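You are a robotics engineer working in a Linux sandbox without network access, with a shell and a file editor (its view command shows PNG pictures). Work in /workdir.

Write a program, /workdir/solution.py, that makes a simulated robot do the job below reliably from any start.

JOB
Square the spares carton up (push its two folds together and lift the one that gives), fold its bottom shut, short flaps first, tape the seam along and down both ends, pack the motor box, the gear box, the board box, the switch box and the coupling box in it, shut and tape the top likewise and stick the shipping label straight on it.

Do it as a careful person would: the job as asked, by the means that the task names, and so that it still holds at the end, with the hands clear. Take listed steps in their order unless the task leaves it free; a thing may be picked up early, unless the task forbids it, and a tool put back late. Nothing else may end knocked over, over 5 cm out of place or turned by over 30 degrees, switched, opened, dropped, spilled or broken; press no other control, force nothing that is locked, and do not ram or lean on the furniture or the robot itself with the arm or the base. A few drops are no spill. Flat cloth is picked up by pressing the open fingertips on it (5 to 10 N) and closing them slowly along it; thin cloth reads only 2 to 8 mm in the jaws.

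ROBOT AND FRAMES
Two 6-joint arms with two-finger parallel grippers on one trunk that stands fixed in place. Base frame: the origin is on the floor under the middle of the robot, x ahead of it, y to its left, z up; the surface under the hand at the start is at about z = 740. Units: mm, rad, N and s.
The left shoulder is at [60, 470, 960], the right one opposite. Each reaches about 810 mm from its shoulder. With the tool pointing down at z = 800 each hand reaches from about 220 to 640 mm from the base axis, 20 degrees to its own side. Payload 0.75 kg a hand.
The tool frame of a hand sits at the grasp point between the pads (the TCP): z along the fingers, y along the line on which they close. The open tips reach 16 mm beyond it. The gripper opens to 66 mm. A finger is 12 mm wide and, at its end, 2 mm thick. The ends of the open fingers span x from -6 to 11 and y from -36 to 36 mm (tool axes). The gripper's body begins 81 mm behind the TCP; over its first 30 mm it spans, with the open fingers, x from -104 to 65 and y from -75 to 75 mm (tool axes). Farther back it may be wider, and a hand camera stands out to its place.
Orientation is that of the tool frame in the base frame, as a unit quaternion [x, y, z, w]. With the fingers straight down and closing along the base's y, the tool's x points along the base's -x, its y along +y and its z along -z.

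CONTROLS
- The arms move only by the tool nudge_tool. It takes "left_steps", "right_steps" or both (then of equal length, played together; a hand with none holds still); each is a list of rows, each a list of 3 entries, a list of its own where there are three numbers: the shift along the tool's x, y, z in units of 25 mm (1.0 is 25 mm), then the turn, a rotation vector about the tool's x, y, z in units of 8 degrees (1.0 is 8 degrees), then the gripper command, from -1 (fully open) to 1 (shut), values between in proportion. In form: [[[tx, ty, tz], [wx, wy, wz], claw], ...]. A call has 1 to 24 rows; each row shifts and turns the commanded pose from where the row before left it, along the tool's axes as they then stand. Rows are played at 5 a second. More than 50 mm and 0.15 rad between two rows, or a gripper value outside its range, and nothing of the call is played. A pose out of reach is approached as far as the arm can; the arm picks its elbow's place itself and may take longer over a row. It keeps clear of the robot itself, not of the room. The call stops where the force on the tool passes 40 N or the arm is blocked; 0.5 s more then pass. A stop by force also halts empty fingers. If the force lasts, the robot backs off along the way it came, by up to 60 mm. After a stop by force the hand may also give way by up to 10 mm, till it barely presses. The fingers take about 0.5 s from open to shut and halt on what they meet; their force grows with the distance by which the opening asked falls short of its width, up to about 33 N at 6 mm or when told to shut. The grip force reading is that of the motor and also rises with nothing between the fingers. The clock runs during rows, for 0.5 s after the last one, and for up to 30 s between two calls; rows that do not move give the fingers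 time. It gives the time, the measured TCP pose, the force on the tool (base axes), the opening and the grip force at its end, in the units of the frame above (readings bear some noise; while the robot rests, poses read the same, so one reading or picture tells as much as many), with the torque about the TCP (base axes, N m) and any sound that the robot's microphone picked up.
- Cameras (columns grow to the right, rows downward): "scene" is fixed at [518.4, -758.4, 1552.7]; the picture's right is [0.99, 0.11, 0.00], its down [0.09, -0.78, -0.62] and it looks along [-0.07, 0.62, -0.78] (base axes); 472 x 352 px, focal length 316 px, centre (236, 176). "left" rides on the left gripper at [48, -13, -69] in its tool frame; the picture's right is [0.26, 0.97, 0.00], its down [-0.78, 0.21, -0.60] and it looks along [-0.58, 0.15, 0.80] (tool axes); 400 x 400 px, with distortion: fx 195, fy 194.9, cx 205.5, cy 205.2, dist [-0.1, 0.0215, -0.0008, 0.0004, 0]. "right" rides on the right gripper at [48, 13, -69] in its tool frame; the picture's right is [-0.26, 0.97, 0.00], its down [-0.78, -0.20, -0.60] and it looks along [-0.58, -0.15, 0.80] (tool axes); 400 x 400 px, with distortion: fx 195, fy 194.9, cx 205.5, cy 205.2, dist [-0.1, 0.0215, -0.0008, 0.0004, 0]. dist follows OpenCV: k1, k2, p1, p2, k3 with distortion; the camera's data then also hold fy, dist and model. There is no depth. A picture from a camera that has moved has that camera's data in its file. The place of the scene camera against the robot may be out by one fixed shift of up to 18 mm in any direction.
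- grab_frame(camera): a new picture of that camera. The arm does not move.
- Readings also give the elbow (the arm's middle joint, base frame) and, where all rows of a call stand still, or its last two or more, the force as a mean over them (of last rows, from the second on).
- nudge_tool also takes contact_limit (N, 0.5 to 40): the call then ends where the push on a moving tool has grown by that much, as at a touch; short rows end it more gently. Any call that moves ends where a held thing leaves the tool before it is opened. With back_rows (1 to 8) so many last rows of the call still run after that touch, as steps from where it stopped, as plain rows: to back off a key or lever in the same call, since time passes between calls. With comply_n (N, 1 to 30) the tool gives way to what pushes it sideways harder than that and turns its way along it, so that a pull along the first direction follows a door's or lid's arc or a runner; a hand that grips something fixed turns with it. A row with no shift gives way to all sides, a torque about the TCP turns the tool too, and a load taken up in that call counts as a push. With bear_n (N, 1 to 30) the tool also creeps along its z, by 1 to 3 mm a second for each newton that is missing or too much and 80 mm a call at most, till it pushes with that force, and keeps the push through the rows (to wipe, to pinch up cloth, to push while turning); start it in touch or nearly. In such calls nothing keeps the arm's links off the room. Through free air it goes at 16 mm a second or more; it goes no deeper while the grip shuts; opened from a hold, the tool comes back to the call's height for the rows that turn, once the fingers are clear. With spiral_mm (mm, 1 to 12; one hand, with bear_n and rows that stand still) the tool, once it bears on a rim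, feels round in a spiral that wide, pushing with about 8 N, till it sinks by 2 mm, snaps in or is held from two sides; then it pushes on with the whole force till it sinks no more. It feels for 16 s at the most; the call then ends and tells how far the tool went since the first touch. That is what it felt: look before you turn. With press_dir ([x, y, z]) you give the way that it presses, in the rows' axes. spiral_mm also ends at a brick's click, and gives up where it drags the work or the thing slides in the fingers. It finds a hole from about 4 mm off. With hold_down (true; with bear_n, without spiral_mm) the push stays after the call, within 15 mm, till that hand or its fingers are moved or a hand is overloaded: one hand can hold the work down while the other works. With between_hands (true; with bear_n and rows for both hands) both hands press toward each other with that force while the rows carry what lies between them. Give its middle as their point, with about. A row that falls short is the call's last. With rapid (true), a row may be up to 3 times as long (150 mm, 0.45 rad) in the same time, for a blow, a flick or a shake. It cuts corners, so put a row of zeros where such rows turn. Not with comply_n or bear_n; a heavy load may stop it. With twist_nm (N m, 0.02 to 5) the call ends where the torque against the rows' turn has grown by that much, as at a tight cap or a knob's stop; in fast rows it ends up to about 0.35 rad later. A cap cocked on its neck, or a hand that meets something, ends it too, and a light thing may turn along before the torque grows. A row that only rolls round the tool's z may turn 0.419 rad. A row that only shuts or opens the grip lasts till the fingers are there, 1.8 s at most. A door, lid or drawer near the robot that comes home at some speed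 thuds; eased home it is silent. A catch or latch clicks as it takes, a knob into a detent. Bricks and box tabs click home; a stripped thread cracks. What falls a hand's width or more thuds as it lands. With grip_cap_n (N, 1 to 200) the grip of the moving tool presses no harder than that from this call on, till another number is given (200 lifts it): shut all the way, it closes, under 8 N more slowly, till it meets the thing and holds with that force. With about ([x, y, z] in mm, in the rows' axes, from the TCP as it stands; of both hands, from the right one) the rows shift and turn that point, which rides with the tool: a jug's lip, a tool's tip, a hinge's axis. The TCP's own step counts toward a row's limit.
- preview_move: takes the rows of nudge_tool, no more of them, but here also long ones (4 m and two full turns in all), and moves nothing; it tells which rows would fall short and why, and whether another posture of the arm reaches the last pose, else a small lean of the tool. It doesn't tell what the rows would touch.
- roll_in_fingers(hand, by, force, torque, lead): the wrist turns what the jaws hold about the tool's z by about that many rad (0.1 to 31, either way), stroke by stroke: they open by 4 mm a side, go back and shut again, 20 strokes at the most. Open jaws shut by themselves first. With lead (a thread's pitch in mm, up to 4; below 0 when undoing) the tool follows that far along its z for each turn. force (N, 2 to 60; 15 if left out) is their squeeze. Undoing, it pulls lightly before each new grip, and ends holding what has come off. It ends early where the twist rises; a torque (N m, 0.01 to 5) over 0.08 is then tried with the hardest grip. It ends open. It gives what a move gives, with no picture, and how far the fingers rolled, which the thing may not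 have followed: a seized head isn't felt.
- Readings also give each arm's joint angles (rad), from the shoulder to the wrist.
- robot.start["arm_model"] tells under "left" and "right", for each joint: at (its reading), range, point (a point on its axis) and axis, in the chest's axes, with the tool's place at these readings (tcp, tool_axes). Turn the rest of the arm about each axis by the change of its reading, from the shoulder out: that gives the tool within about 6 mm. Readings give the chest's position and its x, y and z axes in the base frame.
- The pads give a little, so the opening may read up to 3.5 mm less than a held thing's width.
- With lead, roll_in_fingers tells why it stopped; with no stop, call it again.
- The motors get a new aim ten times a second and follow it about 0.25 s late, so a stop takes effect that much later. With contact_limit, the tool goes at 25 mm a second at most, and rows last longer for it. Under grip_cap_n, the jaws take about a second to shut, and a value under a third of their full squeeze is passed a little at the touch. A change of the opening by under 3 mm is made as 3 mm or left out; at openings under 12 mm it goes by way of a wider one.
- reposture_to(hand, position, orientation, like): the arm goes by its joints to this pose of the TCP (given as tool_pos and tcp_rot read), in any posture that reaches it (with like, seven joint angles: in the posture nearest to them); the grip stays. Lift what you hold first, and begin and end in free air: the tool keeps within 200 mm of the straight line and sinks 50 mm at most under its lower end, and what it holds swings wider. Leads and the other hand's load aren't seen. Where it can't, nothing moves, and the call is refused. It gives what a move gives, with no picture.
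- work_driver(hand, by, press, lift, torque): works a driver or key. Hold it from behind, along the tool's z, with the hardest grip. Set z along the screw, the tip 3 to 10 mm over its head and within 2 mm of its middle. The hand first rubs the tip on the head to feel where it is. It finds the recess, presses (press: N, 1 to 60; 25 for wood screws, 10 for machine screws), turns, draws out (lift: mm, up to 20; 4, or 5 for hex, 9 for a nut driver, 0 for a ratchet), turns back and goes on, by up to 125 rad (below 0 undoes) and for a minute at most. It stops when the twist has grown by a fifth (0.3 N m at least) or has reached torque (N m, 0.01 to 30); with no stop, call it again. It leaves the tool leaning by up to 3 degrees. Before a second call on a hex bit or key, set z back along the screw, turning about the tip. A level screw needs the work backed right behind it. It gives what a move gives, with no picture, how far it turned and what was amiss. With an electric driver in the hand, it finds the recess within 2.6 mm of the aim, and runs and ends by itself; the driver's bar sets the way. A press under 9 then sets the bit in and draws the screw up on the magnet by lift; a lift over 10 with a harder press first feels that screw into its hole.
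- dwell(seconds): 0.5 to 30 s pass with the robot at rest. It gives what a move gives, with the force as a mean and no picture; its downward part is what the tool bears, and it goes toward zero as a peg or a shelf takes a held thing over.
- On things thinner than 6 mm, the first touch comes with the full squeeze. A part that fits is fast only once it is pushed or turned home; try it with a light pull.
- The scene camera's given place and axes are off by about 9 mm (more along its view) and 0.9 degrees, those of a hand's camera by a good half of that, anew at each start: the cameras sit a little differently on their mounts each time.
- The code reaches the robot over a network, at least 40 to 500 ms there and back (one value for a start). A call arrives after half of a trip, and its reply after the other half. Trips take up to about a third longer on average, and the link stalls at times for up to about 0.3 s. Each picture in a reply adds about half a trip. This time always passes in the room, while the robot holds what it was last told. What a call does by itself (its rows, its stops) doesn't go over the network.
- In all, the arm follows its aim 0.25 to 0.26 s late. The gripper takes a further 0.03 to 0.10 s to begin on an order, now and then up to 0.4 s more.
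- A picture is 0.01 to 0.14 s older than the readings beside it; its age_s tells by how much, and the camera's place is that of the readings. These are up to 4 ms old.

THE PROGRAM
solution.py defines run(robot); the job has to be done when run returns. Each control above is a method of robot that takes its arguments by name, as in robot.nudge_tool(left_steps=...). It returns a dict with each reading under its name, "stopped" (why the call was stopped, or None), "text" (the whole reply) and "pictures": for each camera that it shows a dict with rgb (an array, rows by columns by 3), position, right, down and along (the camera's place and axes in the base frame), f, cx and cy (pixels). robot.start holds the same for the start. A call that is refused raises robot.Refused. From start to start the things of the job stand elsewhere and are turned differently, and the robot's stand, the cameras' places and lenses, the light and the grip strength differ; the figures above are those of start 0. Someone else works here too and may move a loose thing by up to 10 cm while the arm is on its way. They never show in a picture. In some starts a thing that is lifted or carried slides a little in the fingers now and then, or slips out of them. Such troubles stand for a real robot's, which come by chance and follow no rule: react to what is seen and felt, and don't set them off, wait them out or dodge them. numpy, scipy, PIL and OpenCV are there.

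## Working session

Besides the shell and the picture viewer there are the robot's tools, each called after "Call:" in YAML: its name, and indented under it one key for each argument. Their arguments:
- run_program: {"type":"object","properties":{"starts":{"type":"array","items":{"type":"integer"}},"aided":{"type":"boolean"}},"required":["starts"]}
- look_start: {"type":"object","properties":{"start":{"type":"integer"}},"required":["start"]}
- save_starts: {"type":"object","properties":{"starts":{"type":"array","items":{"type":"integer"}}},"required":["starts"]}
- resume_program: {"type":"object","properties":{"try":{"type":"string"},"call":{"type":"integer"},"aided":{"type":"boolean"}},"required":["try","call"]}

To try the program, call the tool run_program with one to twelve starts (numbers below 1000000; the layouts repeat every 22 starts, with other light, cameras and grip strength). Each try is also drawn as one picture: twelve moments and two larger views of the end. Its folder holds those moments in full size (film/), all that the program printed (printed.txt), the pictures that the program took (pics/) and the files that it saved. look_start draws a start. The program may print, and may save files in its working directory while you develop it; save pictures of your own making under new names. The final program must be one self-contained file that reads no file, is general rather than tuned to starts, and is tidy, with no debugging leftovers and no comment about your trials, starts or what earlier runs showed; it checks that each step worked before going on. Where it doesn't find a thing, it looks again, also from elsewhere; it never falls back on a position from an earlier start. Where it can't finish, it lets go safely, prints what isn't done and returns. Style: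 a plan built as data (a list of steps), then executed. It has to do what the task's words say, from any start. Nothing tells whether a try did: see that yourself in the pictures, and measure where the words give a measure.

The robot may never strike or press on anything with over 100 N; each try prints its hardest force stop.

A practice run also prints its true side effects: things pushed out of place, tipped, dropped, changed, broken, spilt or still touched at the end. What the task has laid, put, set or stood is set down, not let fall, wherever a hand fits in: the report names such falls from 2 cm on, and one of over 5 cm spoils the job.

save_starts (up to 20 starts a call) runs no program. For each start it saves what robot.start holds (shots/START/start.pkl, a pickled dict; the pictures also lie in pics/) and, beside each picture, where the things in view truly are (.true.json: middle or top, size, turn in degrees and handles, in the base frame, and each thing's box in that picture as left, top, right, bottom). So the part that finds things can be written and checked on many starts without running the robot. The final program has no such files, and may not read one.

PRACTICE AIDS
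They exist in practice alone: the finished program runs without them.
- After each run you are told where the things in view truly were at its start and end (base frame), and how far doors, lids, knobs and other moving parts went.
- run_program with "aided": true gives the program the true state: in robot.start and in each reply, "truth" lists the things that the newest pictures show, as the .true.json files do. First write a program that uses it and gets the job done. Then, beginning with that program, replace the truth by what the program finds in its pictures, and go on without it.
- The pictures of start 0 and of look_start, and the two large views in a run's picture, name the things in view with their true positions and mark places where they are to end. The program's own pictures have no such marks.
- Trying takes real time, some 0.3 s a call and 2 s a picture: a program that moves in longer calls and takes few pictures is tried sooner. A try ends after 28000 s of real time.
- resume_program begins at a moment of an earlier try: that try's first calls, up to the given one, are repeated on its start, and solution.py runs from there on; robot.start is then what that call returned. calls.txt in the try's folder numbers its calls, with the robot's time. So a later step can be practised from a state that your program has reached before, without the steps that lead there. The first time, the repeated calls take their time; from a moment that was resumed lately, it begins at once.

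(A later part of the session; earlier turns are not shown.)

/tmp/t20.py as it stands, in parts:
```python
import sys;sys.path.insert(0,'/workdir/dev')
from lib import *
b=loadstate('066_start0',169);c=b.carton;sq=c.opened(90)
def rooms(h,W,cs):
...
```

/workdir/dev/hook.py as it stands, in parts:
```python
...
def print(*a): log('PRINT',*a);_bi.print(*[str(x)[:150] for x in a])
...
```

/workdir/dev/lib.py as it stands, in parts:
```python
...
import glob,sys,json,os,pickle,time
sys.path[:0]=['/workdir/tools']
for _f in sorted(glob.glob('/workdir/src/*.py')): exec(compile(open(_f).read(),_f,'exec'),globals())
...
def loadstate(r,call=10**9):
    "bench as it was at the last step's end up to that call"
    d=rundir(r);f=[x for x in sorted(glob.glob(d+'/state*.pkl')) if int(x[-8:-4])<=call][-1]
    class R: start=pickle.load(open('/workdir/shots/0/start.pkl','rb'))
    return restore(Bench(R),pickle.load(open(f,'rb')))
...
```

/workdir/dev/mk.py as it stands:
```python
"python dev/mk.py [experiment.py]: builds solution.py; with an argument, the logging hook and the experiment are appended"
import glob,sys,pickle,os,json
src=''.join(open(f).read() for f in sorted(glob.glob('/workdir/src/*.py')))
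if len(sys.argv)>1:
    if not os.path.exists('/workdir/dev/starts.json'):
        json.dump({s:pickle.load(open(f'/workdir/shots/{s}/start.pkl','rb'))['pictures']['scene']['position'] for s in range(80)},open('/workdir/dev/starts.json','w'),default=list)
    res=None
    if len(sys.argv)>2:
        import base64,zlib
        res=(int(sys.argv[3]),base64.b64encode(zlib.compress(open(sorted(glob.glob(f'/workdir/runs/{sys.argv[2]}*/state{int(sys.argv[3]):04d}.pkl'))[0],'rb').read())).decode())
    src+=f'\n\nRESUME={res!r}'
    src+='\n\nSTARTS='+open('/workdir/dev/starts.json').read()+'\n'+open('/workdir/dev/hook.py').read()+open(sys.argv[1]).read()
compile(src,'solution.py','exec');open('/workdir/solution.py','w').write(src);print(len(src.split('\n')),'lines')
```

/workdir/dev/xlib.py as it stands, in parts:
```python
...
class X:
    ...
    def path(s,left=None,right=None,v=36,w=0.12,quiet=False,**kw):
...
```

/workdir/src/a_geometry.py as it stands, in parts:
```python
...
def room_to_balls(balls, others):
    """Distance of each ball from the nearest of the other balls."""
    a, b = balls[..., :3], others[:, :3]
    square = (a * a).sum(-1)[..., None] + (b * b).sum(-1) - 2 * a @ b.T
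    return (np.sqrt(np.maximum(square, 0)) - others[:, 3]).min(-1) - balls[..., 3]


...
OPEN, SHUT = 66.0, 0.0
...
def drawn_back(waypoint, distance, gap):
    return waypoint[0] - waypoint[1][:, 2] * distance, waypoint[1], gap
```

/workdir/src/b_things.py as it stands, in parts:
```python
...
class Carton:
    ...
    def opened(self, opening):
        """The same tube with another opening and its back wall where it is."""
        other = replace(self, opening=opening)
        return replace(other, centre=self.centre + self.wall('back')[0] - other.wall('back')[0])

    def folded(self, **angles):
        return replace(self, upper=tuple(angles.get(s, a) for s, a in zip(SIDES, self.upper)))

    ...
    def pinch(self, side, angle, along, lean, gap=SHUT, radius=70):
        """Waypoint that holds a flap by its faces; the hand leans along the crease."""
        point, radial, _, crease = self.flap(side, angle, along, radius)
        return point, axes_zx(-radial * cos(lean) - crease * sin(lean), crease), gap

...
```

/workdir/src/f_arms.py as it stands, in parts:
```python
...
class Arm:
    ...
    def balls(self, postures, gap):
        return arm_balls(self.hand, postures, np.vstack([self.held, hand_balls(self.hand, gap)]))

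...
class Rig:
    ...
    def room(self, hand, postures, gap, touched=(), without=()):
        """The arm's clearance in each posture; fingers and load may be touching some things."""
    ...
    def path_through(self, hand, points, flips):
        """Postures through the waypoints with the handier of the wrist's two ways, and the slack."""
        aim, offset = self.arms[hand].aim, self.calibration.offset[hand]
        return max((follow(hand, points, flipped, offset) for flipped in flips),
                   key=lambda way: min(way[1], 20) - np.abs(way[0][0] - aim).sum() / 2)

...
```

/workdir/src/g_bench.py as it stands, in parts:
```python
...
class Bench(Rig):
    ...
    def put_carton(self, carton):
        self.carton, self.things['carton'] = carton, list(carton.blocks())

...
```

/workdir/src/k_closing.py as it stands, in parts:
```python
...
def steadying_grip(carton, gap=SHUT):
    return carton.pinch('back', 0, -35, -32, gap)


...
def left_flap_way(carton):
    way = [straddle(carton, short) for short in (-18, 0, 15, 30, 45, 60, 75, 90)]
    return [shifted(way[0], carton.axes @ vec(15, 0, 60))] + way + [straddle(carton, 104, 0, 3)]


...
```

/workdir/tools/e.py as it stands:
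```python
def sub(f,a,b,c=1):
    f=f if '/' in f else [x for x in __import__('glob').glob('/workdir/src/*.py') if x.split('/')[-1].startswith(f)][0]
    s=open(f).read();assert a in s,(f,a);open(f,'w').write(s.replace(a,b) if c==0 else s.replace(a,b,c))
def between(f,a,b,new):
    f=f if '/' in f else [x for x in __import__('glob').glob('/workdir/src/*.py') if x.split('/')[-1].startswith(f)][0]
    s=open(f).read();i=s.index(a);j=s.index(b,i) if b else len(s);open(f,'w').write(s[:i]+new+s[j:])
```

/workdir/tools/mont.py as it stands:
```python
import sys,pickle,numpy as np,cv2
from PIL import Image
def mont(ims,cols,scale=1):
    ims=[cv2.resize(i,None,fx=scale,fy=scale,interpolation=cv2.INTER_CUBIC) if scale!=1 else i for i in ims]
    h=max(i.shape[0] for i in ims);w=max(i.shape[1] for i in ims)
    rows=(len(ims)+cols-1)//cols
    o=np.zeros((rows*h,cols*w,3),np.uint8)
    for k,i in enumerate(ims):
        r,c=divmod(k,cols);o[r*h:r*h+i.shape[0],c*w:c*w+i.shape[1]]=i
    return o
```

```bash
cd /workdir && cat src/j_erect.py src/y_site.py src/z_plan.py src/l_taping.py src/m_flip.py
```

```text
# ------------------------------------------------ steps: squaring the carton

def lying_place(carton):
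    return vec(*carton.wall('front')[0][:2], carton.yaw)


def see_lying(bench, free_hands=HANDS, doubt=(8, 8, 3, 8)):
    """Find the lying carton anew; gives by how much it is off where it was thought to be."""
    before = lying_place(bench.carton)
    bench.see_carton(lambda v: Carton.lying(*v[:3], max(v[3], FLAT_OPENING)),
                     (*before, bench.carton.opening), doubt, free_hands)
    return norm((lying_place(bench.carton) - before) * (1, 1, 4))


def squaring_ways(carton):
    """Each hand's waypoints to close in on the two folds, squeeze them and raise the right one."""
    left, yaw = carton.axes[:, 0], carton.yaw
    origin = vec(*lying_place(carton)[:2], TABLE)

    def stop(clear, above, force, dip=50):
        axes = axes_zy(heading(yaw + 180, dip), left)
        point = origin + left * (LENGTH / 2 + BOARD + clear) + UP * above
        return point - axes[:, 2] * TIP, axes, SHUT, -left * force - UP * min(force, 3)

    def lift(opening, clear, above, force):
        axes = axes_zy(heading(yaw + 180, 86), left)
        fold = LENGTH / 2 + 3 + WIDTH * cos(opening)
        point = origin - left * (fold + clear) + UP * (max(WIDTH * sin(opening) - 4, 3) + above)
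        return point - axes[:, 2] * TIP, axes, SHUT, left * force

    first = carton.opening
    openings = [first] + [a for a in (14, 25, 35, 50, 60, 70, 80, 91) if a > first + 4]
    forces = np.interp(openings, (14, 25, 35, 50, 70), (18, 13, 7, 3.5, 1.3))
    return {'left': [stop(14, 70, 0), stop(14, 12, 0), stop(11, -1, 0), stop(2, -1, 0.5)]
            + [stop(0, -1, force / 2, 50 - a / 20) for a, force in zip(openings, forces)],
            'right': [lift(first, 14, 70, 0), lift(first, 14, 12, 0), lift(first, 12, 0, 0),
                      lift(first, 2, 0, 0)]
            + [lift(a, 0, 0, force) for a, force in zip(openings, forces)]}


def tipping(lying, standing, clearance):
    """The tube on its way from lying to standing."""
    stages = []
    for centre, axes in [(lying.centre, lying.axes)] + blend((lying.centre, lying.axes),
                                                             (standing.centre, standing.axes), 6):
        tube = Carton(centre, axes)
        tube.centre = centre + UP * (TABLE + clearance - corners(tube.blocks())[..., 2].min())
        stages.append(tube)
    return stages[:-1] + [replace(standing, centre=standing.centre + UP * 12), standing]


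def back_flap_grip(carton, gap=SHUT):
    return carton.pinch('back', 0, 78, 52, gap, 73)


def standing_way(bench, lying):
    """The left hand's waypoints to pinch the squared tube's top flap and stand it on the site."""
    obstacles = bench.loose(['carton']) + [PLATFORM]
    standing = Carton.standing(*bench.site)
    for clearance in (25, 55, 90):
        stages = tipping(lying, standing, clearance)
        room = min(room_between(tube.opened(opening).blocks(), obstacles)
                   for tube in stages[1:-1] for opening in (90, 60))
        if room > 15:
            break
    grip = back_flap_grip(lying, OPEN)
    return [drawn_back(grip, 70, OPEN), grip] + [back_flap_grip(tube) for tube in stages], room


def erecting_ease(bench, carton, floor):
    """The margin by which the lying carton can be squared and stood up; floor cuts it short."""
    blocks = carton.blocks()
    on_table = cell_value(bench.depth, corners(blocks[:4]).reshape(-1, 3)).min() + 10
    ease = min(on_table, room_between(blocks, bench.loose(['carton']) + [PLATFORM]))
    for hand, way in squaring_ways(carton).items():
        if ease > floor:
            ease = min(ease, bench.ease(hand, way, (), ('arm', 'carton', 'table')))
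    if ease > floor:
        way, room = standing_way(bench, Carton.lying(*lying_place(carton), 90))
        ease = min(ease, room, bench.ease('left', way, (), ('arm', 'carton')))
    return ease


def push_track(start, side, offset, slant, length):
    """The flat carton's places, and the fingertip's points, in a push on one of its four edges."""
    half = vec(LENGTH / 2 + WIDTH / 2 + BOARD, LONG_CREASE + FLAP, 0)
    contact = yawed(90 * side) @ vec(1, offset, 0) * half
    force = heading(90 * side + 180 + slant)
    rate = np.degrees(cross(contact, force)[2] / 150 ** 2)
    yaw = start[2]
    middle, track = vec(*start[:2], TABLE + 3) - heading(yaw) * WIDTH / 2, []
    for _ in range(length // 10 + 1):
        place = vec(*(middle + heading(yaw) * WIDTH / 2)[:2], yaw)
        track.append((place, middle + yawed(yaw) @ contact, heading(yaw + 90 * side)))
        middle, yaw = middle + yawed(yaw + rate * 5) @ force * 10, yaw + rate * 10
    return track


def pushing_way(track, roll):
    way = [(point + outward * 5 + UP * TIP, axes_zy(-UP, outward * roll), SHUT, -outward)
           for _, point, outward in track]
    before, after = shifted(way[0][:3], track[0][2] * 12), shifted(way[-1][:3], track[-1][2] * 10)
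    return [shifted(before, UP * 70), before] + way + [after, shifted(after, UP * 70)]


def squaring_place(bench):
    """The nearest place where both hands can work on the flat carton."""
    places = np.array(list(itertools.product(range(340, 521, 20), range(-300, -99, 20),
                                             range(80, 126, 9))), float)
    distances = np.linalg.norm((places - lying_place(bench.carton)) * (1, 1, 3), axis=1)
    for margin, place in itertools.product((12, 6, 3), places[np.argsort(distances)]):
        if erecting_ease(bench, Carton.lying(*place, FLAT_OPENING), margin) > margin:
            return place
    raise Failed('no place to square the carton')


def plan_push(bench, goal):
    """The hand, its waypoints and the carton's new place for the push that ends nearest to goal."""
    start, obstacles = lying_place(bench.carton), bench.loose(['carton'])
    least = min(room_between(bench.carton.blocks(), obstacles), 12) - 4
    tracks = [push_track(start, *push, 180) for push in itertools.product(
        range(4), np.linspace(-0.8, 0.8, 9), (0, -14, 14, -28, 28))]
    tracks = [track[:end] for track in tracks for end in range(2, len(track) + 1)]
    for track in sorted(tracks, key=lambda track: norm((track[-1][0] - goal) * (1, 1, 3)))[:400]:
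        for hand, roll in itertools.product(HANDS[::-1], (1, -1)):
            way = pushing_way(track, roll)
            if (bench.ease(hand, way, ['table'], ('arm', 'carton'), UPRIGHT) > 4
                    and all(room_between(Carton.lying(*place, FLAT_OPENING).blocks(), obstacles)
                            > least for place, _, _ in track[::-3])):
                return hand, way, track[-1][0]
    raise Failed('no way to push the flat carton')


def slide_carton(bench):
    """Push the flat carton to where both hands can work on it."""
    see_lying(bench)
    for _ in range(7):
        if erecting_ease(bench, bench.carton, 2) > 2:
            return
        hand, way, place = plan_push(bench, squaring_place(bench))
        bench.make_way(hand, way)
        bench.enter(hand, way, UPRIGHT)
        if see_lying(bench, ()) < 8:
            bench.move(hand, way[1:], 16)
            bench.put_carton(Carton.lying(*place, FLAT_OPENING))
            see_lying(bench, doubt=(14, 14, 6, 2))
    raise Failed('the flat carton does not slide to where it can be squared')


def square_carton(bench):
    """Push the two folds together and lift the right one till the walls stand square."""
    slide_carton(bench)
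    for hand, way in squaring_ways(bench.carton).items():
        bench.make_way(hand, way)
        bench.enter(hand, way)
    if see_lying(bench, ()) > 25:
        raise Failed('the carton has been moved')
    ways = squaring_ways(bench.carton)
    bench.together({hand: way[1:2] for hand, way in ways.items()}, 15)
    bench.together({hand: way[2:5] for hand, way in ways.items()}, 4)
    bench.together({hand: way[5:6] for hand, way in ways.items()}, 4)
    if bench.lag('right') @ bench.carton.axes[:, 0] > 28:
        raise Failed('the finger slid off the fold')
    bench.together({hand: way[6:8] for hand, way in ways.items()}, 8)
    if bench.lag('right') @ bench.carton.axes[:, 0] < -18:
        raise Failed('the fold did not rise')
    bench.together({hand: way[8:] for hand, way in ways.items()}, 8)
    left = bench.carton.axes[:, 0]
    bench.put_carton(Carton.lying(*lying_place(bench.carton), 90))
    bench.shift('left', left * 30 + UP * 30, 12)
    bench.shift('left', left * 30 + UP * 70)
    see_lying(bench, (), (10, 10, 6, 8))
    if abs(bench.carton.opening - 90) > 15:
        raise Failed('the carton is not square')


def pinch_flap(bench, hand, grip):
    bench.move(hand, [grip], 15)
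    bench.grip(hand, SHUT)
    if not 1 < bench.gap(hand) < 6.5:
        raise Failed('the fingers did not get the flap')


def stand_carton(bench):
    """Take the squared tube by a flap and stand it on the site, its bottom flaps up."""
    way, left = standing_way(bench, bench.carton)[0], bench.carton.axes[:, 0]
    bench.enter('left', way)
    pinch_flap(bench, 'left', way[1])
    bench.shift('right', UP * 20 - left * 35)
    bench.shift('right', UP * 40 - left * 50)
    bench.rest('right')
    bench.move('left', way[2:-1], 20, 0.08)
    bench.move('left', [pushing(way[-1], -UP * 2)], 6)
    bench.put_carton(Carton.standing(*bench.site).opened(58))
    if bench.gap('left') < 1:
        raise Slipped('the carton is gone from the fingers')
    bench.move('left', [drawn_back(way[-1], 0, OPEN)] * 2 + [drawn_back(way[-1], 90, OPEN)], 15)
    see_standing(bench)


def erect_carton(bench):
    square_carton(bench)
    stand_carton(bench)


# ------------------------------------------------ steps: choosing the site

def site_jobs(site):
    """The work at a site, the likeliest to fail first: hand, waypoints, whether with the gun."""
    tube, box = Carton.standing(*site), Carton.standing(*site, shut_below=True)
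    for carton in (box, tube):
        yield 'right', gun_way(carton, GUN_CARRIED, FAR_END + SEAM + NEAR_END + CUT), True
        yield 'left', seam_hold(carton) + edge_hold(carton), False
        yield 'left', [back_flap_grip(carton)] + left_flap_way(carton) + back_flap_way(carton), False
        yield 'right', (right_flap_way(carton.opened(54 if carton is tube else 90))
                        + right_stroke_way(carton)), False
        yield 'right', front_flap_way(carton), False


def site_ease(bench, site, floor):
    """The margin by which the carton can be worked on at a site; floor cuts it short."""
    tube, obstacles = Carton.standing(*site), bench.loose(['carton']) + [PLATFORM]
    ease = min(cell_value(bench.depth, corners(tube.blocks()[:4]).reshape(-1, 3)).min() + 10,
               room_between(tube.blocks(), obstacles) - 15,
               room_between(tube.opened(52).blocks(), obstacles))
    for hand, way, with_gun in site_jobs(site):
        if ease <= floor:
            break
        if with_gun:
            hold_gun(bench.arms[hand], GUN_CARRIED)
        ease = min(ease, bench.ease(hand, way, (), ('arm', 'carton', 'table') + ('gun',) * with_gun))
        bench.arms[hand].hold(NOTHING)
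    return ease


def choose_site(bench):
    """Find the place for the standing carton with the most room and reach for all the work."""
    best, site = -150.0, vec(450, -180, 118)
    for scale in np.linspace(1, 0.1, 400):
        other = site + bench.random.normal(size=3) * scale * (40, 40, 10)
        ease = site_ease(bench, other, best)
        if ease > best:
            best, site = ease, other
    if best < -5:
        raise Failed('no room to stand the carton')
    bench.site = site


# ---------------------------------------------------------------- the plan

def back_off(bench):
    """Let go of everything and take both hands out of the way."""
    for hand, arm in bench.arms.items():
        try:
            if len(arm.held) and bench.gap(hand) > 5:
                continue
            arm.hold(NOTHING)
            if bench.room(hand, arm.aim, OPEN) < 25:
                here = bench.pose(hand)
                bench.move(hand, [drawn_back(here, 0, max(arm.gap, 30))] * 2
                           + [shifted(drawn_back(here, 70, max(arm.gap, 30)), UP * 30)], 15)
            bench.rest(hand)
        except Failed as trouble:
            print(f'the {hand} hand could not back off: {trouble}')


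@dataclass
class Step:
    purpose: str
    action: callable
    arguments: tuple = ()
    tries: int = 3


PLAN = [
    Step('calibrate the arms and cameras', calibrate),
    Step('find the things on the table', survey),
    *[Step('clear the boxes off the work place', park_box)] * len(BOXES),
    Step('choose a site for the carton', choose_site, tries=1),
    Step('square the carton and stand it up', erect_carton),
    Step('fold the bottom shut', shut_flaps, tries=1),
]


def perform(bench, step):
    for _ in range(step.tries):
        try:
            step.action(bench, *step.arguments)
            return True
        except Failed as trouble:
            print(f'trouble in "{step.purpose}": {trouble}')
            back_off(bench)
    return False


def run(robot):
    bench = Bench(robot)
    for index, step in enumerate(PLAN):
        if not perform(bench, step):
            print('not done:', '; '.join(dict.fromkeys(left.purpose for left in PLAN[index:])))
            return
    print('done')


# ------------------------------------------------------------ steps: taping

GUN_MASS = 0.5
GUN_GRIP = vec(-48, -17, -3), axes_zy(vec(sin(36), 0, -cos(36)), vec(0, 1, 0))
GUN_CARRIED = vec(-48, -17, -3), axes_zy(vec(sin(40), 0, -cos(40)), vec(0, 1, 0))

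# The roller's middle along the seam and above it, the gun's slope, the push along and down.
FAR_END = [(-165, 62, 60, 0, 0), (-160, -43, 66, 0, 0), (-144, -53, 70, 0, 0),
           (-136, -53, 70, 6.5, 0), (-136, -8, 68, 6.5, 0), (-133, 3, 66, 6, 3.5),
           (-126, 10, 63, 4, 6), (-115, 12, 61, 1.5, 7.5), (-50, 12, 58, 1, 7.5)]
SEAM = [(30, 12, 50, 1, 7.5), (100, 12, 42, 1, 7.5), (117, 12, 34, 0, 7.5)]
NEAR_END = [(126, 10, 29, -3, 6), (133, 3, 25, -5.5, 3.5), (136, -8, 24, -6.5, 0),
            (136, -60, 24, -6.5, 0)]
CUT = [(143, -60, 26, 0, 0), (143, 0, 36, 0, 0), (120, 50, 50, 0, 0), (70, 75, 55, 0, 0)]


def gun_way(carton, grip, stations):
    """Waypoints that lead the gun's roller through the stations; grip is the tool on the gun."""
    left, front, _ = carton.axes.T
    way = []
    for along, above, slope, push, down in stations:
        axes = np.column_stack([-left * cos(slope) - UP * sin(slope),
                                UP * cos(slope) - left * sin(slope), front])
        pose = carton.at(along, 0, above) - axes @ ROLLER, axes
        way.append(compose(pose, grip) + (SHUT, left * push - UP * down))
    return way


def hold_gun(arm, grip):
    origin, axes = invert(grip)
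    balls = np.column_stack([origin + GUN_BALLS[:, :3] @ axes.T, GUN_BALLS[:, 3]])
    arm.hold(balls, GUN_MASS, origin + axes @ ROLL, origin + axes @ ROLLER)


def edge_hold(carton):
    """The left hand's waypoints to hold the carton down beside the gun's way."""
    toward = heading(carton.yaw + 150, 32)
    axes = axes_zx(toward, cross(toward, UP))
    point = touching(carton.at(84, -68, 0), UP, axes, SHUT)
    return [shifted(point, UP * 35), pushing(point, -UP * 12)]


# -------------------------------------------- steps: turning the carton over

TURNING_AXIS, TURNING_HEIGHT, SQUEEZE = -78.0, 165.0, 11.0


def turning_ways(carton, site, sense, camera):
    """Each hand's waypoints to squeeze the carton by its short walls and roll it onto the site."""
    start = carton.at(0, 0, TURNING_AXIS)
    end = vec(*site[:2], TABLE - TURNING_AXIS)

    def grips(share, height, clear, force):
        middle = start + (end - start) * share
        middle[2] = middle[2] if height is None else TABLE + height
        left, front, _ = yawed(carton.yaw + (site[2] - carton.yaw) * share).T
        jaws = spin(left * sense * np.radians(12 + 180 * share)) @ front
        dip = 22 * cos(180 * share)
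        axes = axes_zy(-left * cos(dip) - cross(left, jaws) * sin(dip), jaws * camera)
        reach = left * (LENGTH / 2 + BOARD + clear)
        pivot = axes_zy(left * cos(40) - UP * sin(40), front * -1)
        return (pushing(touching(middle + reach, left, axes, 60), -left * force),
                pushing(touching(middle - reach, -left, pivot, SHUT), left * force))

    stages = [grips(0, None, 45, 0), grips(0, None, 4, 0), grips(0, None, 0, SQUEEZE)]
    stages += [grips(share, TURNING_HEIGHT, 0, SQUEEZE) for share in np.linspace(0, 1, 13)]
    stages += [grips(1, None, 0, SQUEEZE), grips(1, None, 4, 0), grips(1, None, 45, 0)]
    return dict(zip(HANDS, map(list, zip(*stages))))
```

```bash
cd /workdir && cat src/a_geometry.py; cat dev/x4.py; cat dev/hook.py
```

```text
"""Erect, tape, pack, close and label the spares carton with two arms.

Lengths are in mm. Joint angles are in rad, all other angles in degrees.
A pose is (position, axes), with the frame's axes as the columns of a matrix.
"""
import copy
import itertools
from dataclasses import dataclass, replace

import cv2
import numpy as np
from scipy.ndimage import map_coordinates, uniform_filter1d
from scipy.optimize import least_squares
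from scipy.spatial.transform import Rotation

HANDS = ('left', 'right')
OTHER = {'left': 'right', 'right': 'left'}
TABLE = 740.0
UP = np.array([0.0, 0.0, 1.0])
SIGNS = np.array(list(itertools.product((-1.0, 1.0), repeat=3)))
LATTICE = np.array(list(itertools.product((-1.0, 0.0, 1.0), repeat=3)))


class Failed(Exception):
    """A step did not have the result it should have."""


class Slipped(Failed):
    """A held thing has left the fingers."""


# ---------------------------------------------------------------- geometry

def vec(*values):
    return np.array(values, float)


def norm(v):
    return float(np.linalg.norm(v))


def unit(v):
    return np.asarray(v, float) / norm(v)


def cross(a, b):
    return vec(a[1] * b[2] - a[2] * b[1], a[2] * b[0] - a[0] * b[2], a[0] * b[1] - a[1] * b[0])


def sin(degrees):
    return np.sin(np.radians(degrees))


def cos(degrees):
    return np.cos(np.radians(degrees))


def heading(yaw, dip=0.0):
    """Unit vector along the compass angle yaw, pointing down by dip."""
    return vec(cos(yaw) * cos(dip), sin(yaw) * cos(dip), -sin(dip))


def bearing(v):
    return float(np.degrees(np.arctan2(v[1], v[0])))


def ramp(value, zero, one):
    return np.clip((value - zero) / (one - zero), 0, 1)


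def turn(axis, rad):
    """Rotation about coordinate axis 0, 1 or 2; rad may be an array."""
    i, j = (axis + 1) % 3, (axis + 2) % 3
    m = np.zeros(np.shape(rad) + (3, 3))
    m[..., axis, axis] = 1
    m[..., i, i] = m[..., j, j] = np.cos(rad)
    m[..., j, i] = np.sin(rad)
    m[..., i, j] = -m[..., j, i]
    return m


def yawed(yaw):
    return turn(2, np.radians(yaw))


def spin(rotation_vector):
    return cv2.Rodrigues(np.array(rotation_vector, float))[0]


def spin_of(axes):
    return Rotation.from_matrix(axes).as_rotvec()


def axes_zx(z, x):
    z = unit(z)
    x = unit(x - z * (x @ z))
    return np.column_stack([x, cross(z, x), z])


def axes_zy(z, y):
    z = unit(z)
    y = unit(y - z * (y @ z))
    return np.column_stack([cross(y, z), y, z])


def compose(a, b):
    return a[0] + a[1] @ b[0], a[1] @ b[1]


def invert(a):
    return -a[1].T @ a[0], a[1].T


def shifted(pose, shift):
    return (pose[0] + shift,) + tuple(pose[1:])


def between(a, b, stride, swing):
    """Poses from a (left out) to b, at most stride mm and swing rad apart."""
    return blend(a, b, step_count(a, b, stride, swing))


def step_count(a, b, stride, swing):
    need = max(norm(b[0] - a[0]) / stride, norm(spin_of(a[1].T @ b[1])) / swing)
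    return max(1, int(np.ceil(need - 1e-6)))


def blend(a, b, count):
    twist = spin_of(a[1].T @ b[1])
    return [(a[0] + (b[0] - a[0]) * t, a[1] @ spin(twist * t))
            for t in np.arange(1, count + 1) / count]


def block(centre, axes, size):
    """A cuboid as four rows: its centre and its three half edges."""
    return np.vstack([centre, (axes * np.asarray(size, float) / 2).T])


def corners(blocks):
    blocks = np.asarray(blocks)
    return blocks[..., :1, :] + SIGNS @ blocks[..., 1:, :]


def room_to_blocks(balls, blocks):
    """Distance of each ball (x, y, z, radius) from the nearest block."""
    blocks = np.asarray(blocks)
    half = np.linalg.norm(blocks[:, 1:], axis=2)
    edges = blocks[:, 1:] / half[..., None]
    along = (balls[..., :3] @ edges.reshape(-1, 3).T).reshape(balls.shape[:-1] + half.shape)
    out = np.abs(along - np.einsum('nij,nj->ni', edges, blocks[:, 0])) - half
    distance = np.linalg.norm(np.maximum(out, 0), axis=-1) + np.minimum(out.max(-1), 0)
    return distance.min(-1) - balls[..., 3]


def room_between(blocks, others):
    """Distance between two sets of blocks, going by points spread over them."""
    def spread(parts):
        points = np.asarray(parts)[:, :1] + LATTICE @ np.asarray(parts)[:, 1:]
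        return np.insert(points.reshape(-1, 3), 3, 0, axis=1)
    return min(room_to_blocks(spread(blocks), others).min(),
               room_to_blocks(spread(others), blocks).min())


def room_to_balls(balls, others):
    """Distance of each ball from the nearest of the other balls."""
    a, b = balls[..., :3], others[:, :3]
    square = (a * a).sum(-1)[..., None] + (b * b).sum(-1) - 2 * a @ b.T
    return (np.sqrt(np.maximum(square, 0)) - others[:, 3]).min(-1) - balls[..., 3]


# -------------------------------------------------------------- kinematics

SHOULDER = {'left': vec(60, 470, 960), 'right': vec(60, -470, 960)}
MIRROR = {'left': vec(-1, 1, 1, -1, 1, -1), 'right': np.ones(6)}
CAMERA = {'left': vec(48, -13, -69), 'right': vec(48, 13, -69)}
UPPER_ARM, FOREARM, HAND_LENGTH, CRANK = 305.9, 300.0, 199.7, 0.1974
REACH = 600.0
LOWEST = vec(-3.054, -1.815, 0.035, -3.054, -1.833, -3.054)
HIGHEST = vec(3.054, 1.222, 3.107, 3.054, 2.199, 3.054)
TOOL_IN_WRIST = np.array([[0, 0, 1.0], [0, 1, 0], [-1, 0, 0]])
OPEN, SHUT = 66.0, 0.0
TIP = 16.0
FINGER_SHAPE = vec(-1.6, 8.3, 0, 2, -24.8, 21.4, 6.4, 29.4)
PLATFORM = block(vec(-120, 0, 783), np.eye(3), (600, 1400, 100))


def joints(reading, hand):
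    angles = reading[f'{hand}_joint angles']
    return vec(*angles[:2], *angles[3:]) * MIRROR[hand]


def links(hand, q):
    """Tool position and axes, elbow, wrist and joint axes; q may be a stack of postures."""
    q = np.asarray(q, float)
    waist = turn(2, q[..., 0])
    elbow = SHOULDER[hand] + (waist @ turn(1, q[..., 1] + CRANK))[..., 2] * UPPER_ARM
    forearm = waist @ turn(1, q[..., 1] + q[..., 2] - np.pi / 2)
    wrist = elbow + forearm[..., 0] * FOREARM
    rolled = forearm @ turn(0, q[..., 3])
    axes = rolled @ turn(1, q[..., 4]) @ turn(0, q[..., 5]) @ TOOL_IN_WRIST
    hinges = (waist[..., 2], waist[..., 1], waist[..., 1], forearm[..., 0], rolled[..., 1],
              axes[..., 2])
    return wrist + axes[..., 2] * HAND_LENGTH, axes, elbow, wrist, hinges


def forward(hand, q):
    return links(hand, q)[:2]


def inverse(hand, pose, flipped):
    """Joint angles for a tool pose, and how far the wrist is from the shoulder."""
    wrist = pose[0] - pose[1][:, 2] * HAND_LENGTH - SHOULDER[hand]
    span = norm(wrist)
    length = np.clip(span, 20, UPPER_ARM + FOREARM - 1e-6)
    slope = np.arctan2(np.hypot(wrist[0], wrist[1]), wrist[2])
    inner = np.arccos((UPPER_ARM ** 2 + length ** 2 - FOREARM ** 2) / (2 * UPPER_ARM * length))
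    outer = np.arccos((FOREARM ** 2 + length ** 2 - UPPER_ARM ** 2) / (2 * FOREARM * length))
    waist, shoulder = np.arctan2(wrist[1], wrist[0]), slope - inner - CRANK
    elbow = slope + outer - shoulder
    rest = (turn(2, waist) @ turn(1, shoulder + elbow - np.pi / 2)).T @ pose[1] @ TOOL_IN_WRIST.T
    side = -1 if flipped else 1
    bend = side * np.arccos(np.clip(rest[0, 0], -1, 1))
    roll = np.arctan2(side * rest[1, 0], -side * rest[2, 0])
    twist = np.arctan2(side * rest[0, 1], side * rest[0, 2])
    return vec(waist, shoulder, elbow, roll, bend, twist), span


def follow(hand, poses, flipped, offset):
    """Postures along straight moves through the poses, and about how many mm they have to spare."""
    fine = [poses[0]] + [p for a, b in zip(poses, poses[1:]) for p in between(a, b, 30, 0.15)]
    path, spans = zip(*(inverse(hand, pose, flipped) for pose in fine))
    path = np.array(path)
    jump = np.abs(np.diff(path, axis=0)).max(initial=0)
    read = path - offset
    spare = min((read - LOWEST).min() - 0.03, (HIGHEST - read).min() - 0.03,
                np.abs(read[:, 4]).min() - 0.12, 0.8 - jump)
    return path, min(spare * 200, REACH - max(spans))


def joint_torques(hand, q, forces):
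    """Joint torques (N m) of forces given as (point, force, number of joints that bear it)."""
    _, _, elbow, wrist, hinges = links(hand, q)
    pivots = [SHOULDER[hand]] * 2 + [elbow] + [wrist] * 3
    torque = np.zeros(6)
    for point, force, count in forces:
        for j in range(count):
            torque[j] += cross(point - pivots[j], force) @ hinges[j] / 1000
    return torque


def hand_balls(hand, gap):
    """The gripper as balls in its tool frame; the first FINGER_BALLS are the fingers."""
    balls = []
    for z, side in itertools.product((13, 4, -6, -18, -32, -46, -62), (-1, 1)):
        share = min(1, (TIP - z) / 64)
        radius = 1 + 10 * share
        spread = (6 + 22 * share if z > -55 else 19) - radius
        balls += [(x + 1, side * (gap / 2 + 6 * share + radius), z, radius + 1)
                  for x in (-spread, 0, spread)]
    balls += [(x, y, -91, 15) for x in (-7, 7) for y in np.linspace(-63, 63, 7)]
    balls += [(-8, 0, -122, 28), (-8, 0, -150, 28), (0, 0, -180, 26), (0, 0, -200, 28),
              (-45, 0, -115, 20), (-62, 0, -110, 21), (-82, 0, -107, 27),
              (30, CAMERA[hand][1], -84, 9), (49, CAMERA[hand][1], -75, 14)]
    return np.array(balls, float)


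FINGER_BALLS = 42
FOREARM_BALLS = np.array([(0.12, 36), (0.25, 38), (0.38, 30), (0.5, 26), (0.62, 26), (0.75, 30),
                          (0.88, 36), (1, 40)])
UPPER_ARM_BALLS = np.array([(0.15, 36), (0.3, 36), (0.45, 36), (0.6, 36), (0.75, 36), (0.9, 40)])


def arm_balls(hand, q, on_tool):
    """The whole arm as balls in the base frame, beginning with the balls on_tool."""
    position, axes, elbow, wrist, _ = (np.asarray(part) for part in links(hand, q))
    centres = [position[..., None, :] + on_tool[:, :3] @ np.swapaxes(axes, -1, -2)]
    for start, end, balls in ((wrist, elbow, FOREARM_BALLS),
                              (elbow, SHOULDER[hand], UPPER_ARM_BALLS)):
        centres.append(start[..., None, :] + balls[:, :1] * (end - start)[..., None, :])
    centres = np.concatenate(centres, axis=-2)
    radii = np.concatenate([on_tool[:, 3], FOREARM_BALLS[:, 1], UPPER_ARM_BALLS[:, 1]])
    radii = np.broadcast_to(radii[:, None], centres.shape[:-1] + (1,))
    return np.concatenate([centres, radii], axis=-1)


def touching(point, normal, axes, gap, across=0.0):
    """Waypoint that sets the fingers' end (across: along the jaws' line) on a face."""
    corner = np.interp(axes[:, 0] @ normal, (-0.2, 0.2), FINGER_SHAPE[1::-1])
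    return point - axes @ vec(corner, across, TIP), axes, gap


def pushing(waypoint, force):
    return tuple(waypoint[:3]) + (force,)


def force_of(waypoint):
    return waypoint[3] if len(waypoint) > 3 else np.zeros(3)


def drawn_back(waypoint, distance, gap):
    return waypoint[0] - waypoint[1][:, 2] * distance, waypoint[1], gap
SPLIT['shut_flaps']=2;CAM['left']='left'
PLAN[:]=PLAN[-1:]
def back_off(b): pass
# ---- development hook: logs to log.txt
import sys as _sys,pickle as _pickle,traceback as _tb,time as _time,json as _json,builtins as _bi
_LOG=[];_N=[0];_B=[None];SNAP=set();START=-1;_TRUTH={};_RD={};_CMD={'left':[],'right':[]};_MOVES=[]
np.set_printoptions(precision=1,suppress=True,linewidth=200)
def log(*a): _LOG.append(' '.join(str(x) for x in a))
def print(*a): log('PRINT',*a);_bi.print(*[str(x)[:150] for x in a])
def _where():
    f=_sys._getframe(2);out=[]
    while f:
        n=f.f_code.co_name
        if n in('perform','run'): break
        if n not in('call','play','together','move','shift','_call','_look','<listcomp>','_see','inner','_tog'): out.append(f'{n}:{f.f_lineno}')
        f=f.f_back
    return out
def _short(n): return n.replace('spares carton','').replace(' bottom flap','B').replace(' top flap','T').replace(' wall','W').strip()
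def _truth(reply,what='spares'):
    T=reply.get('truth') or []
    _TRUTH.update({t['name']:t for t in T});out=[]
    for t in sorted(T,key=lambda t:t['name']):
        if what in t['name'] and 'inside' not in t['name']:
            if 'now' in t:
                if abs(t['now'])>1.5: out.append(f"{_short(t['name'])} {t['now']:.0f}")
            else: out.append(f"{_short(t['name'])} {[round(c) for c in t.get('centre',t.get('top',[]))]} y{t.get('yaw')} t{t.get('tilt')}")
    return '; '.join(out)
class _Proxy:
    def __init__(s,r): s.r=r;s.start=r.start;s.Refused=r.Refused
    def __getattr__(s,n):
        def inner(**k):
            x=getattr(s.r,n)(**k);_N[0]+=1;s.last=x
            _RD[_N[0]]={**{a:b for a,b in x.items() if a not in('pictures','arm_model')},'pictures':{c:{**p,'rgb':cv2.imencode('.png',p['rgb'])[1]} for c,p in (x.get('pictures') or {}).items()}}
            for l in x['text'].split('\n'):
                if 'heard' in l: log('   >>',l[:150],'t',x['time'])
            return x
        return inner
def _i(v): return '('+','.join(f'{x:.0f}'.replace('-0','0') for x in v)+')'
def _est(s,h):
    a=s.arms[h];p,ax=a.pose;J=np.column_stack([joint_torques(h,a.aim,[(p+ax@a.contact,e,6)]) for e in np.eye(3)]);W=1/vec(.3,.8,1.5,.2,.2,.1)
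    return a.force+np.linalg.lstsq(J*W[:,None],STIFFNESS*(a.aim-a.bias-s.posture(h))*W,rcond=None)[0]
_order0=Arm.order
def _order(s,q,o): c=_order0(s,q,o);_CMD[s.hand].append(c.copy());return c
Arm.order=_order
_call0=Rig.call
def _call(s,control,hands,**k):
    w=_where();rec={h:dict(n=_N[0]+1,hand=h,control=control,where=w[:3],cmds=_CMD[h][:],before=joints(s.reading,h),offset=s.calibration.offset[h],**copy.deepcopy({a:b for a,b in s.arms[h].__dict__.items() if a not in('held','hand')})) for h in hands}
    for h in hands: _CMD[h].clear()
    try: _call0(s,control,hands,**k)
    except Failed as e:
        log(f'#{_N[0]} STOP {w[:3]} {str(e)[:80]}',*[vec(*s.reading[h+'_contact_force']) for h in hands]);raise
    for h in hands: _MOVES.append(dict(rec[h],after=joints(s.reading,h),felt=s.reading[h+'_contact_force']))
    if not w[0].startswith(('travel','reposture')):
        log(f"#{_N[0]} t{s.reading['time']:.0f} {' '.join(w[:2] if w[0][:4] in('grip','sett','pinc') else w[:1])}",*[f"| {h[0]} lag{_i(s.lag(h))} r{np.degrees(norm(spin_of(s.pose(h)[1].T@s.arms[h].pose[1]))):.0f} g{s.gap(h):.1f} F{_i(s.arms[h].force)} est{_i(_est(s,h))} rd{norm(s.reading[h+'_contact_force']):.0f}" for h in hands])
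        if any(x.split(':')[0] in SNAP for x in w): snap(s)
Rig.call=_call
SPLIT={};CAM={}
_tog0=Rig.together
def _tog(s,paths,*a,**k):
    n=next((SPLIT[x.split(':')[0]] for x in _where() if x.split(':')[0] in SPLIT),0);L=len(next(iter(paths.values())))
    if not n: return _tog0(s,paths,*a,**k)
    for i in range(0,L,n):
        _tog0(s,{h:list(w)[i:i+n] for h,w in paths.items()},*a,**k);snap(s)
        for h in paths:
            if h in CAM: s.robot.grab_frame(camera=CAM[h])
Rig.together=_tog
def snap(s,what='spares',camera='scene'):
    x=s.robot.grab_frame(camera=camera);log(f'    snap {_N[0]}:',_truth(x,what))
_look0=Rig.look
def _look(s,camera,*a):
    v=_look0(s,camera,*a);_truth(s.robot.last);return v
Rig.look=_look
_see0=Bench.see_carton
def _see(s,make,guess,spread,*a,**k):
    try: v=_see0(s,make,guess,spread,*a,**k)
    except Failed: log(f'  #{_N[0]} see FAILED guess',vec(*guess),'| truth',_truth(s.robot.last));raise
    c=s.carton;m,o=c.wall('front')[:2];log(f'  #{_N[0]} see',vec(*guess),'->',v,'front',m+o*2,'| truth',_truth(s.robot.last));return v
Bench.see_carton=_see
_perform0=perform
def perform(bench,step):
    _B[0]=bench;t=_time.process_time();log(f"== {step.purpose} {step.arguments} call {_N[0]} t{bench.reading['time']:.0f}")
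    ok=_perform0(bench,step);log(f'   cpu {_time.process_time()-t:.0f} site',bench.site)
    mark(bench);return ok
def mark(bench):
    log('MARK',_N[0]);state={k:v for k,v in bench.__dict__.items() if k not in('robot','reading','arms','calibration','carton')}
    state.update(arms={h:a.__dict__ for h,a in bench.arms.items()},calibration=bench.calibration.__dict__,carton=bench.carton and bench.carton.__dict__,truth=dict(_TRUTH))
    _pickle.dump(state,open(f'state{_N[0]:04d}.pkl','wb'))
_run0=run
def experiment(start): pass
def run(robot):
    global START
    p=vec(*robot.start['pictures']['scene']['position']) if 'scene' in (robot.start.get('pictures') or {}) else vec(0,0,0)
    START=next((int(s) for s,q in STARTS.items() if norm(p-q)<.01),-1);log('START',START);experiment(START)
    try:
        if RESUME:
            import base64,zlib
            _N[0],state=RESUME[0],_pickle.loads(zlib.decompress(base64.b64decode(RESUME[1])));init0=Bench.__init__
            def init(b,r):
                Rig0=Calibration.__init__;Calibration.__init__=lambda *a:None;init0(b,r);Calibration.__init__=Rig0;state.pop('truth',None)
                b.calibration.__dict__.update(state.pop('calibration'))
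                for h,a in state.pop('arms').items(): b.arms[h].__dict__.update(a)
                c=state.pop('carton');b.carton=c and Carton(**c);b.__dict__.update(state);log('resumed; lags',[b.lag(h) for h in HANDS])
            Bench.__init__=init
        _run0(_Proxy(robot))
    except Exception: log(_tb.format_exc());_bi.print(_tb.format_exc()[-600:])
    finally:
        open('log.txt','w').write('\n'.join(_LOG)+'\n');_pickle.dump(_RD,open('readings.pkl','wb'));_pickle.dump(_MOVES,open('moves.pkl','wb'))
```

```bash
cd /workdir && cat > /tmp/t25.py <<'EOF'
import sys;sys.path.insert(0,'/workdir/dev')
from lib import *
b=loadstate('066_start0',169);c=b.carton;sq=c.opened(90)
print(b.site, sq.centre, sq.yaw)
cc=sq.folded(right=80);b.put_carton(cc)
W=left_flap_way(sq); qs,_=b.path_through('left',W,(False,))
for side in ('back','front'):
  for along in (-90,-75,-60,-45,-30,0):
    out=[]
    for lean in (-60,-50,-40,-30,-20,-10):
        g=sq.pinch(side,0,along,lean,OPEN,73)
        q,sl=b.path_through('right',[drawn_back(g,60,OPEN),g],(False,))
        r=b.room('right',q,OPEN,['carton'],('arm',)).min()
        # arm-arm
        bl=b.arms['left'].balls(qs,40); br=b.arms['right'].balls(q[-1],SHUT)
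        ra=room_to_balls(bl,br).min()
        out.append('%4.0f/%3.0f/%3.0f'%(sl,r,ra))
    print(side,along,*out)
EOF
python /tmp/t25.py; python /tmp/t20.py
```

```text
[ 452.6 -194.1  119.6] [ 452.3 -195.4  877.5] 121.98721134277666
back -90  -58/ 36/130  -58/ 37/131  -56/ 39/132  -54/ 44/135  -51/ 49/131  -48/ 50/118
back -75  -51/ 26/119  -52/ 29/119  -51/ 35/120  -50/ 42/122  -48/ 50/117  -45/ 50/103
back -60  -45/ 18/108  -46/ 24/107  -46/ 34/108  -46/ 43/109  -45/ 51/103  -43/ 51/ 89
back -45  -39/ 11/ 95  -41/ 23/ 94  -42/ 32/ 95  -42/ 35/ 96  -42/ 42/ 89  -42/ 52/ 75
back -30  -34/ 11/ 82  -36/ 16/ 81  -38/ 19/ 81  -39/ 24/ 82  -40/ 35/ 74  -40/ 49/ 60
back 0  -23/-12/ 56  -27/ -9/ 55  -30/ -5/ 55  -33/ 11/ 55  -36/ 31/ 46  -39/ 48/ 32
front -90   35/ 46/196   48/ 47/196   62/ 49/196   76/ 52/197   89/ 56/190   97/ 56/179
front -75   42/ 33/186   55/ 36/186   68/ 42/186   80/ 48/186   92/ 55/178  100/ 56/168
front -60   48/ 22/176   61/ 29/176   73/ 38/176   85/ 47/176   96/ 55/168  102/ 56/158
front -45   54/ 13/166   66/ 25/166   78/ 35/166   89/ 38/166   99/ 46/158  105/ 56/146
front -30   60/ 11/156   72/ 17/156   84/ 20/157   94/ 27/156  102/ 38/147  106/ 52/134
front 0   72/-12/138   84/ -9/138   94/ -5/138  103/ 12/134  108/ 33/122  109/ 51/110
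right 68/-39 22/-13
right 23/78 13/89 13/89
left 114/91 100/61 84/72 71/67 52/55 35/43 20/38 12/40 18/50 23/57
left 27/55 27/65 27/66 0/66 4/31 4/25 6/25 20/28 35/30 45/30
```

```bash
cd /workdir && python - <<'EOF'
import sys;sys.path.insert(0,'/workdir/tools')
from e import *
sub('k_',"carton.pinch('back', 0, -35, -32, gap)","carton.pinch('front', 0, -30, -20, gap)")
EOF
python /tmp/t20.py; python dev/mk.py dev/x4.py 066_start0 169
```

```text
right 95/104 35/142
right 23/78 13/89 13/89
left 114/91 100/61 84/72 71/67 52/55 35/43 20/38 12/40 18/50 23/57
left 27/55 27/65 27/66 0/66 4/31 4/25 6/25 20/28 35/30 45/30
2256 lines
```

Call:
resume_program:
  try: "066_start0"
  call: 169
  aided: true

```text
start 0: the program ran to its end; ended at 483 s after 108 calls; force stops 0; side effects: sc carton is still touched; sc carton left bottom is still touched; sc carton back bottom is still touched; sc carton front bottom is still touched; picture: runs/079_start0/film.png
truly, at the start (base frame, mm): spares carton middle [420.0, -255.0, 742.0], turned -71.0 degrees; motor box middle [376.0, -40.0, 763.0], turned -94.0 degrees; spares carton inside top [378.0, -269.0, 828.0], turned -71.0 degrees; gear box middle [441.0, 102.0, 756.0], turned 21.0 degrees; board box middle [501.0, -26.0, 751.0], turned -78.0 degrees; switch box middle [379.0, 196.0, 753.0], turned 48.0 degrees; coupling box middle [593.0, -156.0, 755.0], turned 106.0 degrees; shipping label middle [557.0, 163.0, 815.0], turned -75.0 degrees; spares carton left bottom flap middle [323.0, -251.0, 749.0], turned to 0.0 degrees (shut 90.0, open 0.0); spares carton left wall middle [408.0, -221.0, 749.0], turned to 2.0 degrees (shut 90.0, open 0.0); spares carton front bottom flap middle [331.0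, -286.0, 742.0], turned to 0.0 degrees (shut 90.0, open 0.0); spares carton left top flap middle [493.0, -192.0, 749.0], turned to 0.0 degrees (shut 90.0, open 0.0); spares carton front top flap middle [508.0, -223.0, 742.0], turned to 0.0 degrees (shut 90.0, open 0.0); spares carton back bottom flap middle [388.0, -446.0, 752.0], turned to 0.0 degrees (shut 90.0, open 0.0); spares carton back wall middle [476.0, -415.0, 752.0], turned to 178.0 degrees (shut 90.0, open 0.0); label feeder middle [582.0, 169.0, 777.0], turned -75.0 degrees
truly, at the end (base frame, mm): spares carton middle [407.0, -233.0, 876.0], turned -51.0 degrees; spares carton inside top [476.0, -179.0, 919.0], turned -51.0 degrees; shipping label middle [557.0, 163.0, 815.0], turned -75.0 degrees; spares carton front bottom flap middle [412.0, -229.0, 970.0], turned to 6.6 degrees (shut 90.0, open 0.0); spares carton left bottom flap middle [427.0, -118.0, 929.0], turned to 80.2 degrees (shut 90.0, open 0.0); spares carton back bottom flap middle [542.0, -129.0, 967.0], turned to 6.5 degrees (shut 90.0, open 0.0); spares carton back wall middle [545.0, -128.0, 873.0], turned to 91.1 degrees (shut 90.0, open 0.0); spares carton left wall middle [400.0, -85.0, 875.0], turned to 89.0 degrees (shut 90.0, open 0.0); spares carton right bottom flap middle [527.0, -242.0, 931.0], turned to 77.8 degrees (shut 90.0, open 0.0); spares carton right wall middle [552.0, -276.0, 875.0], turned to 89.0 degrees (shut 90.0, open 0.0); spares carton front top flap middle [407.0, -233.0, 783.0], turned to 2.6 degrees (shut 90.0, open 0.0); spares carton back top flap middle [534.0, -136.0, 781.0], turned to 16.3 degrees (shut 90.0, open 0.0); spares carton left top flap middle [398.0, -86.0, 785.0], turned to -1.2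 degrees (shut 90.0, open 0.0); spares carton right top flap middle [550.0, -277.0, 785.0], turned to 0.3 degrees (shut 90.0, open 0.0); label feeder middle [582.0, 169.0, 777.0], turned -75.0 degrees; leaflet middle [848.0, -249.0, 873.0], turned -72.0 degrees
truly, parts that move: spares carton left bottom flap turns from 90 (shut) to 0 (open) degrees: 0 at the start, -7.8 to 122.9 on the way, 80.2 at the end; spares carton left wall turns from 90 (shut) to 0 (open) degrees: 2 at the start, 2 to 129.4 on the way, 89 at the end; spares carton front bottom flap turns from 90 (shut) to 0 (open) degrees: 0 at the start, 0 to 19.3 on the way, 6.6 at the end; spares carton left top flap turns from 90 (shut) to 0 (open) degrees: 0 at the start, -1.4 to 0 on the way, -1.2 at the end; spares carton front top flap turns from 90 (shut) to 0 (open) degrees: 0 at the start, -0.6 to 18.3 on the way, 2.6 at the end; spares carton back bottom flap turns from 90 (shut) to 0 (open) degrees: 0 at the start, -5.8 to 38.1 on the way, 6.5 at the end; spares carton back wall turns from 90 (shut) to 0 (open) degrees: 178 at the start, 50.5 to 178 on the way, 91.1 at the end; spares carton right bottom flap turns from 90 (shut) to 0 (open) degrees: -0 at the start, -1.1 to 144.6 on the way, 77.8 at the end
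trouble in "fold the bottom shut": stopped in row 6 (left hand): the arm was blocked (hand on something outside); the commanded pose is now the measur
not done: fold the bottom shut
```

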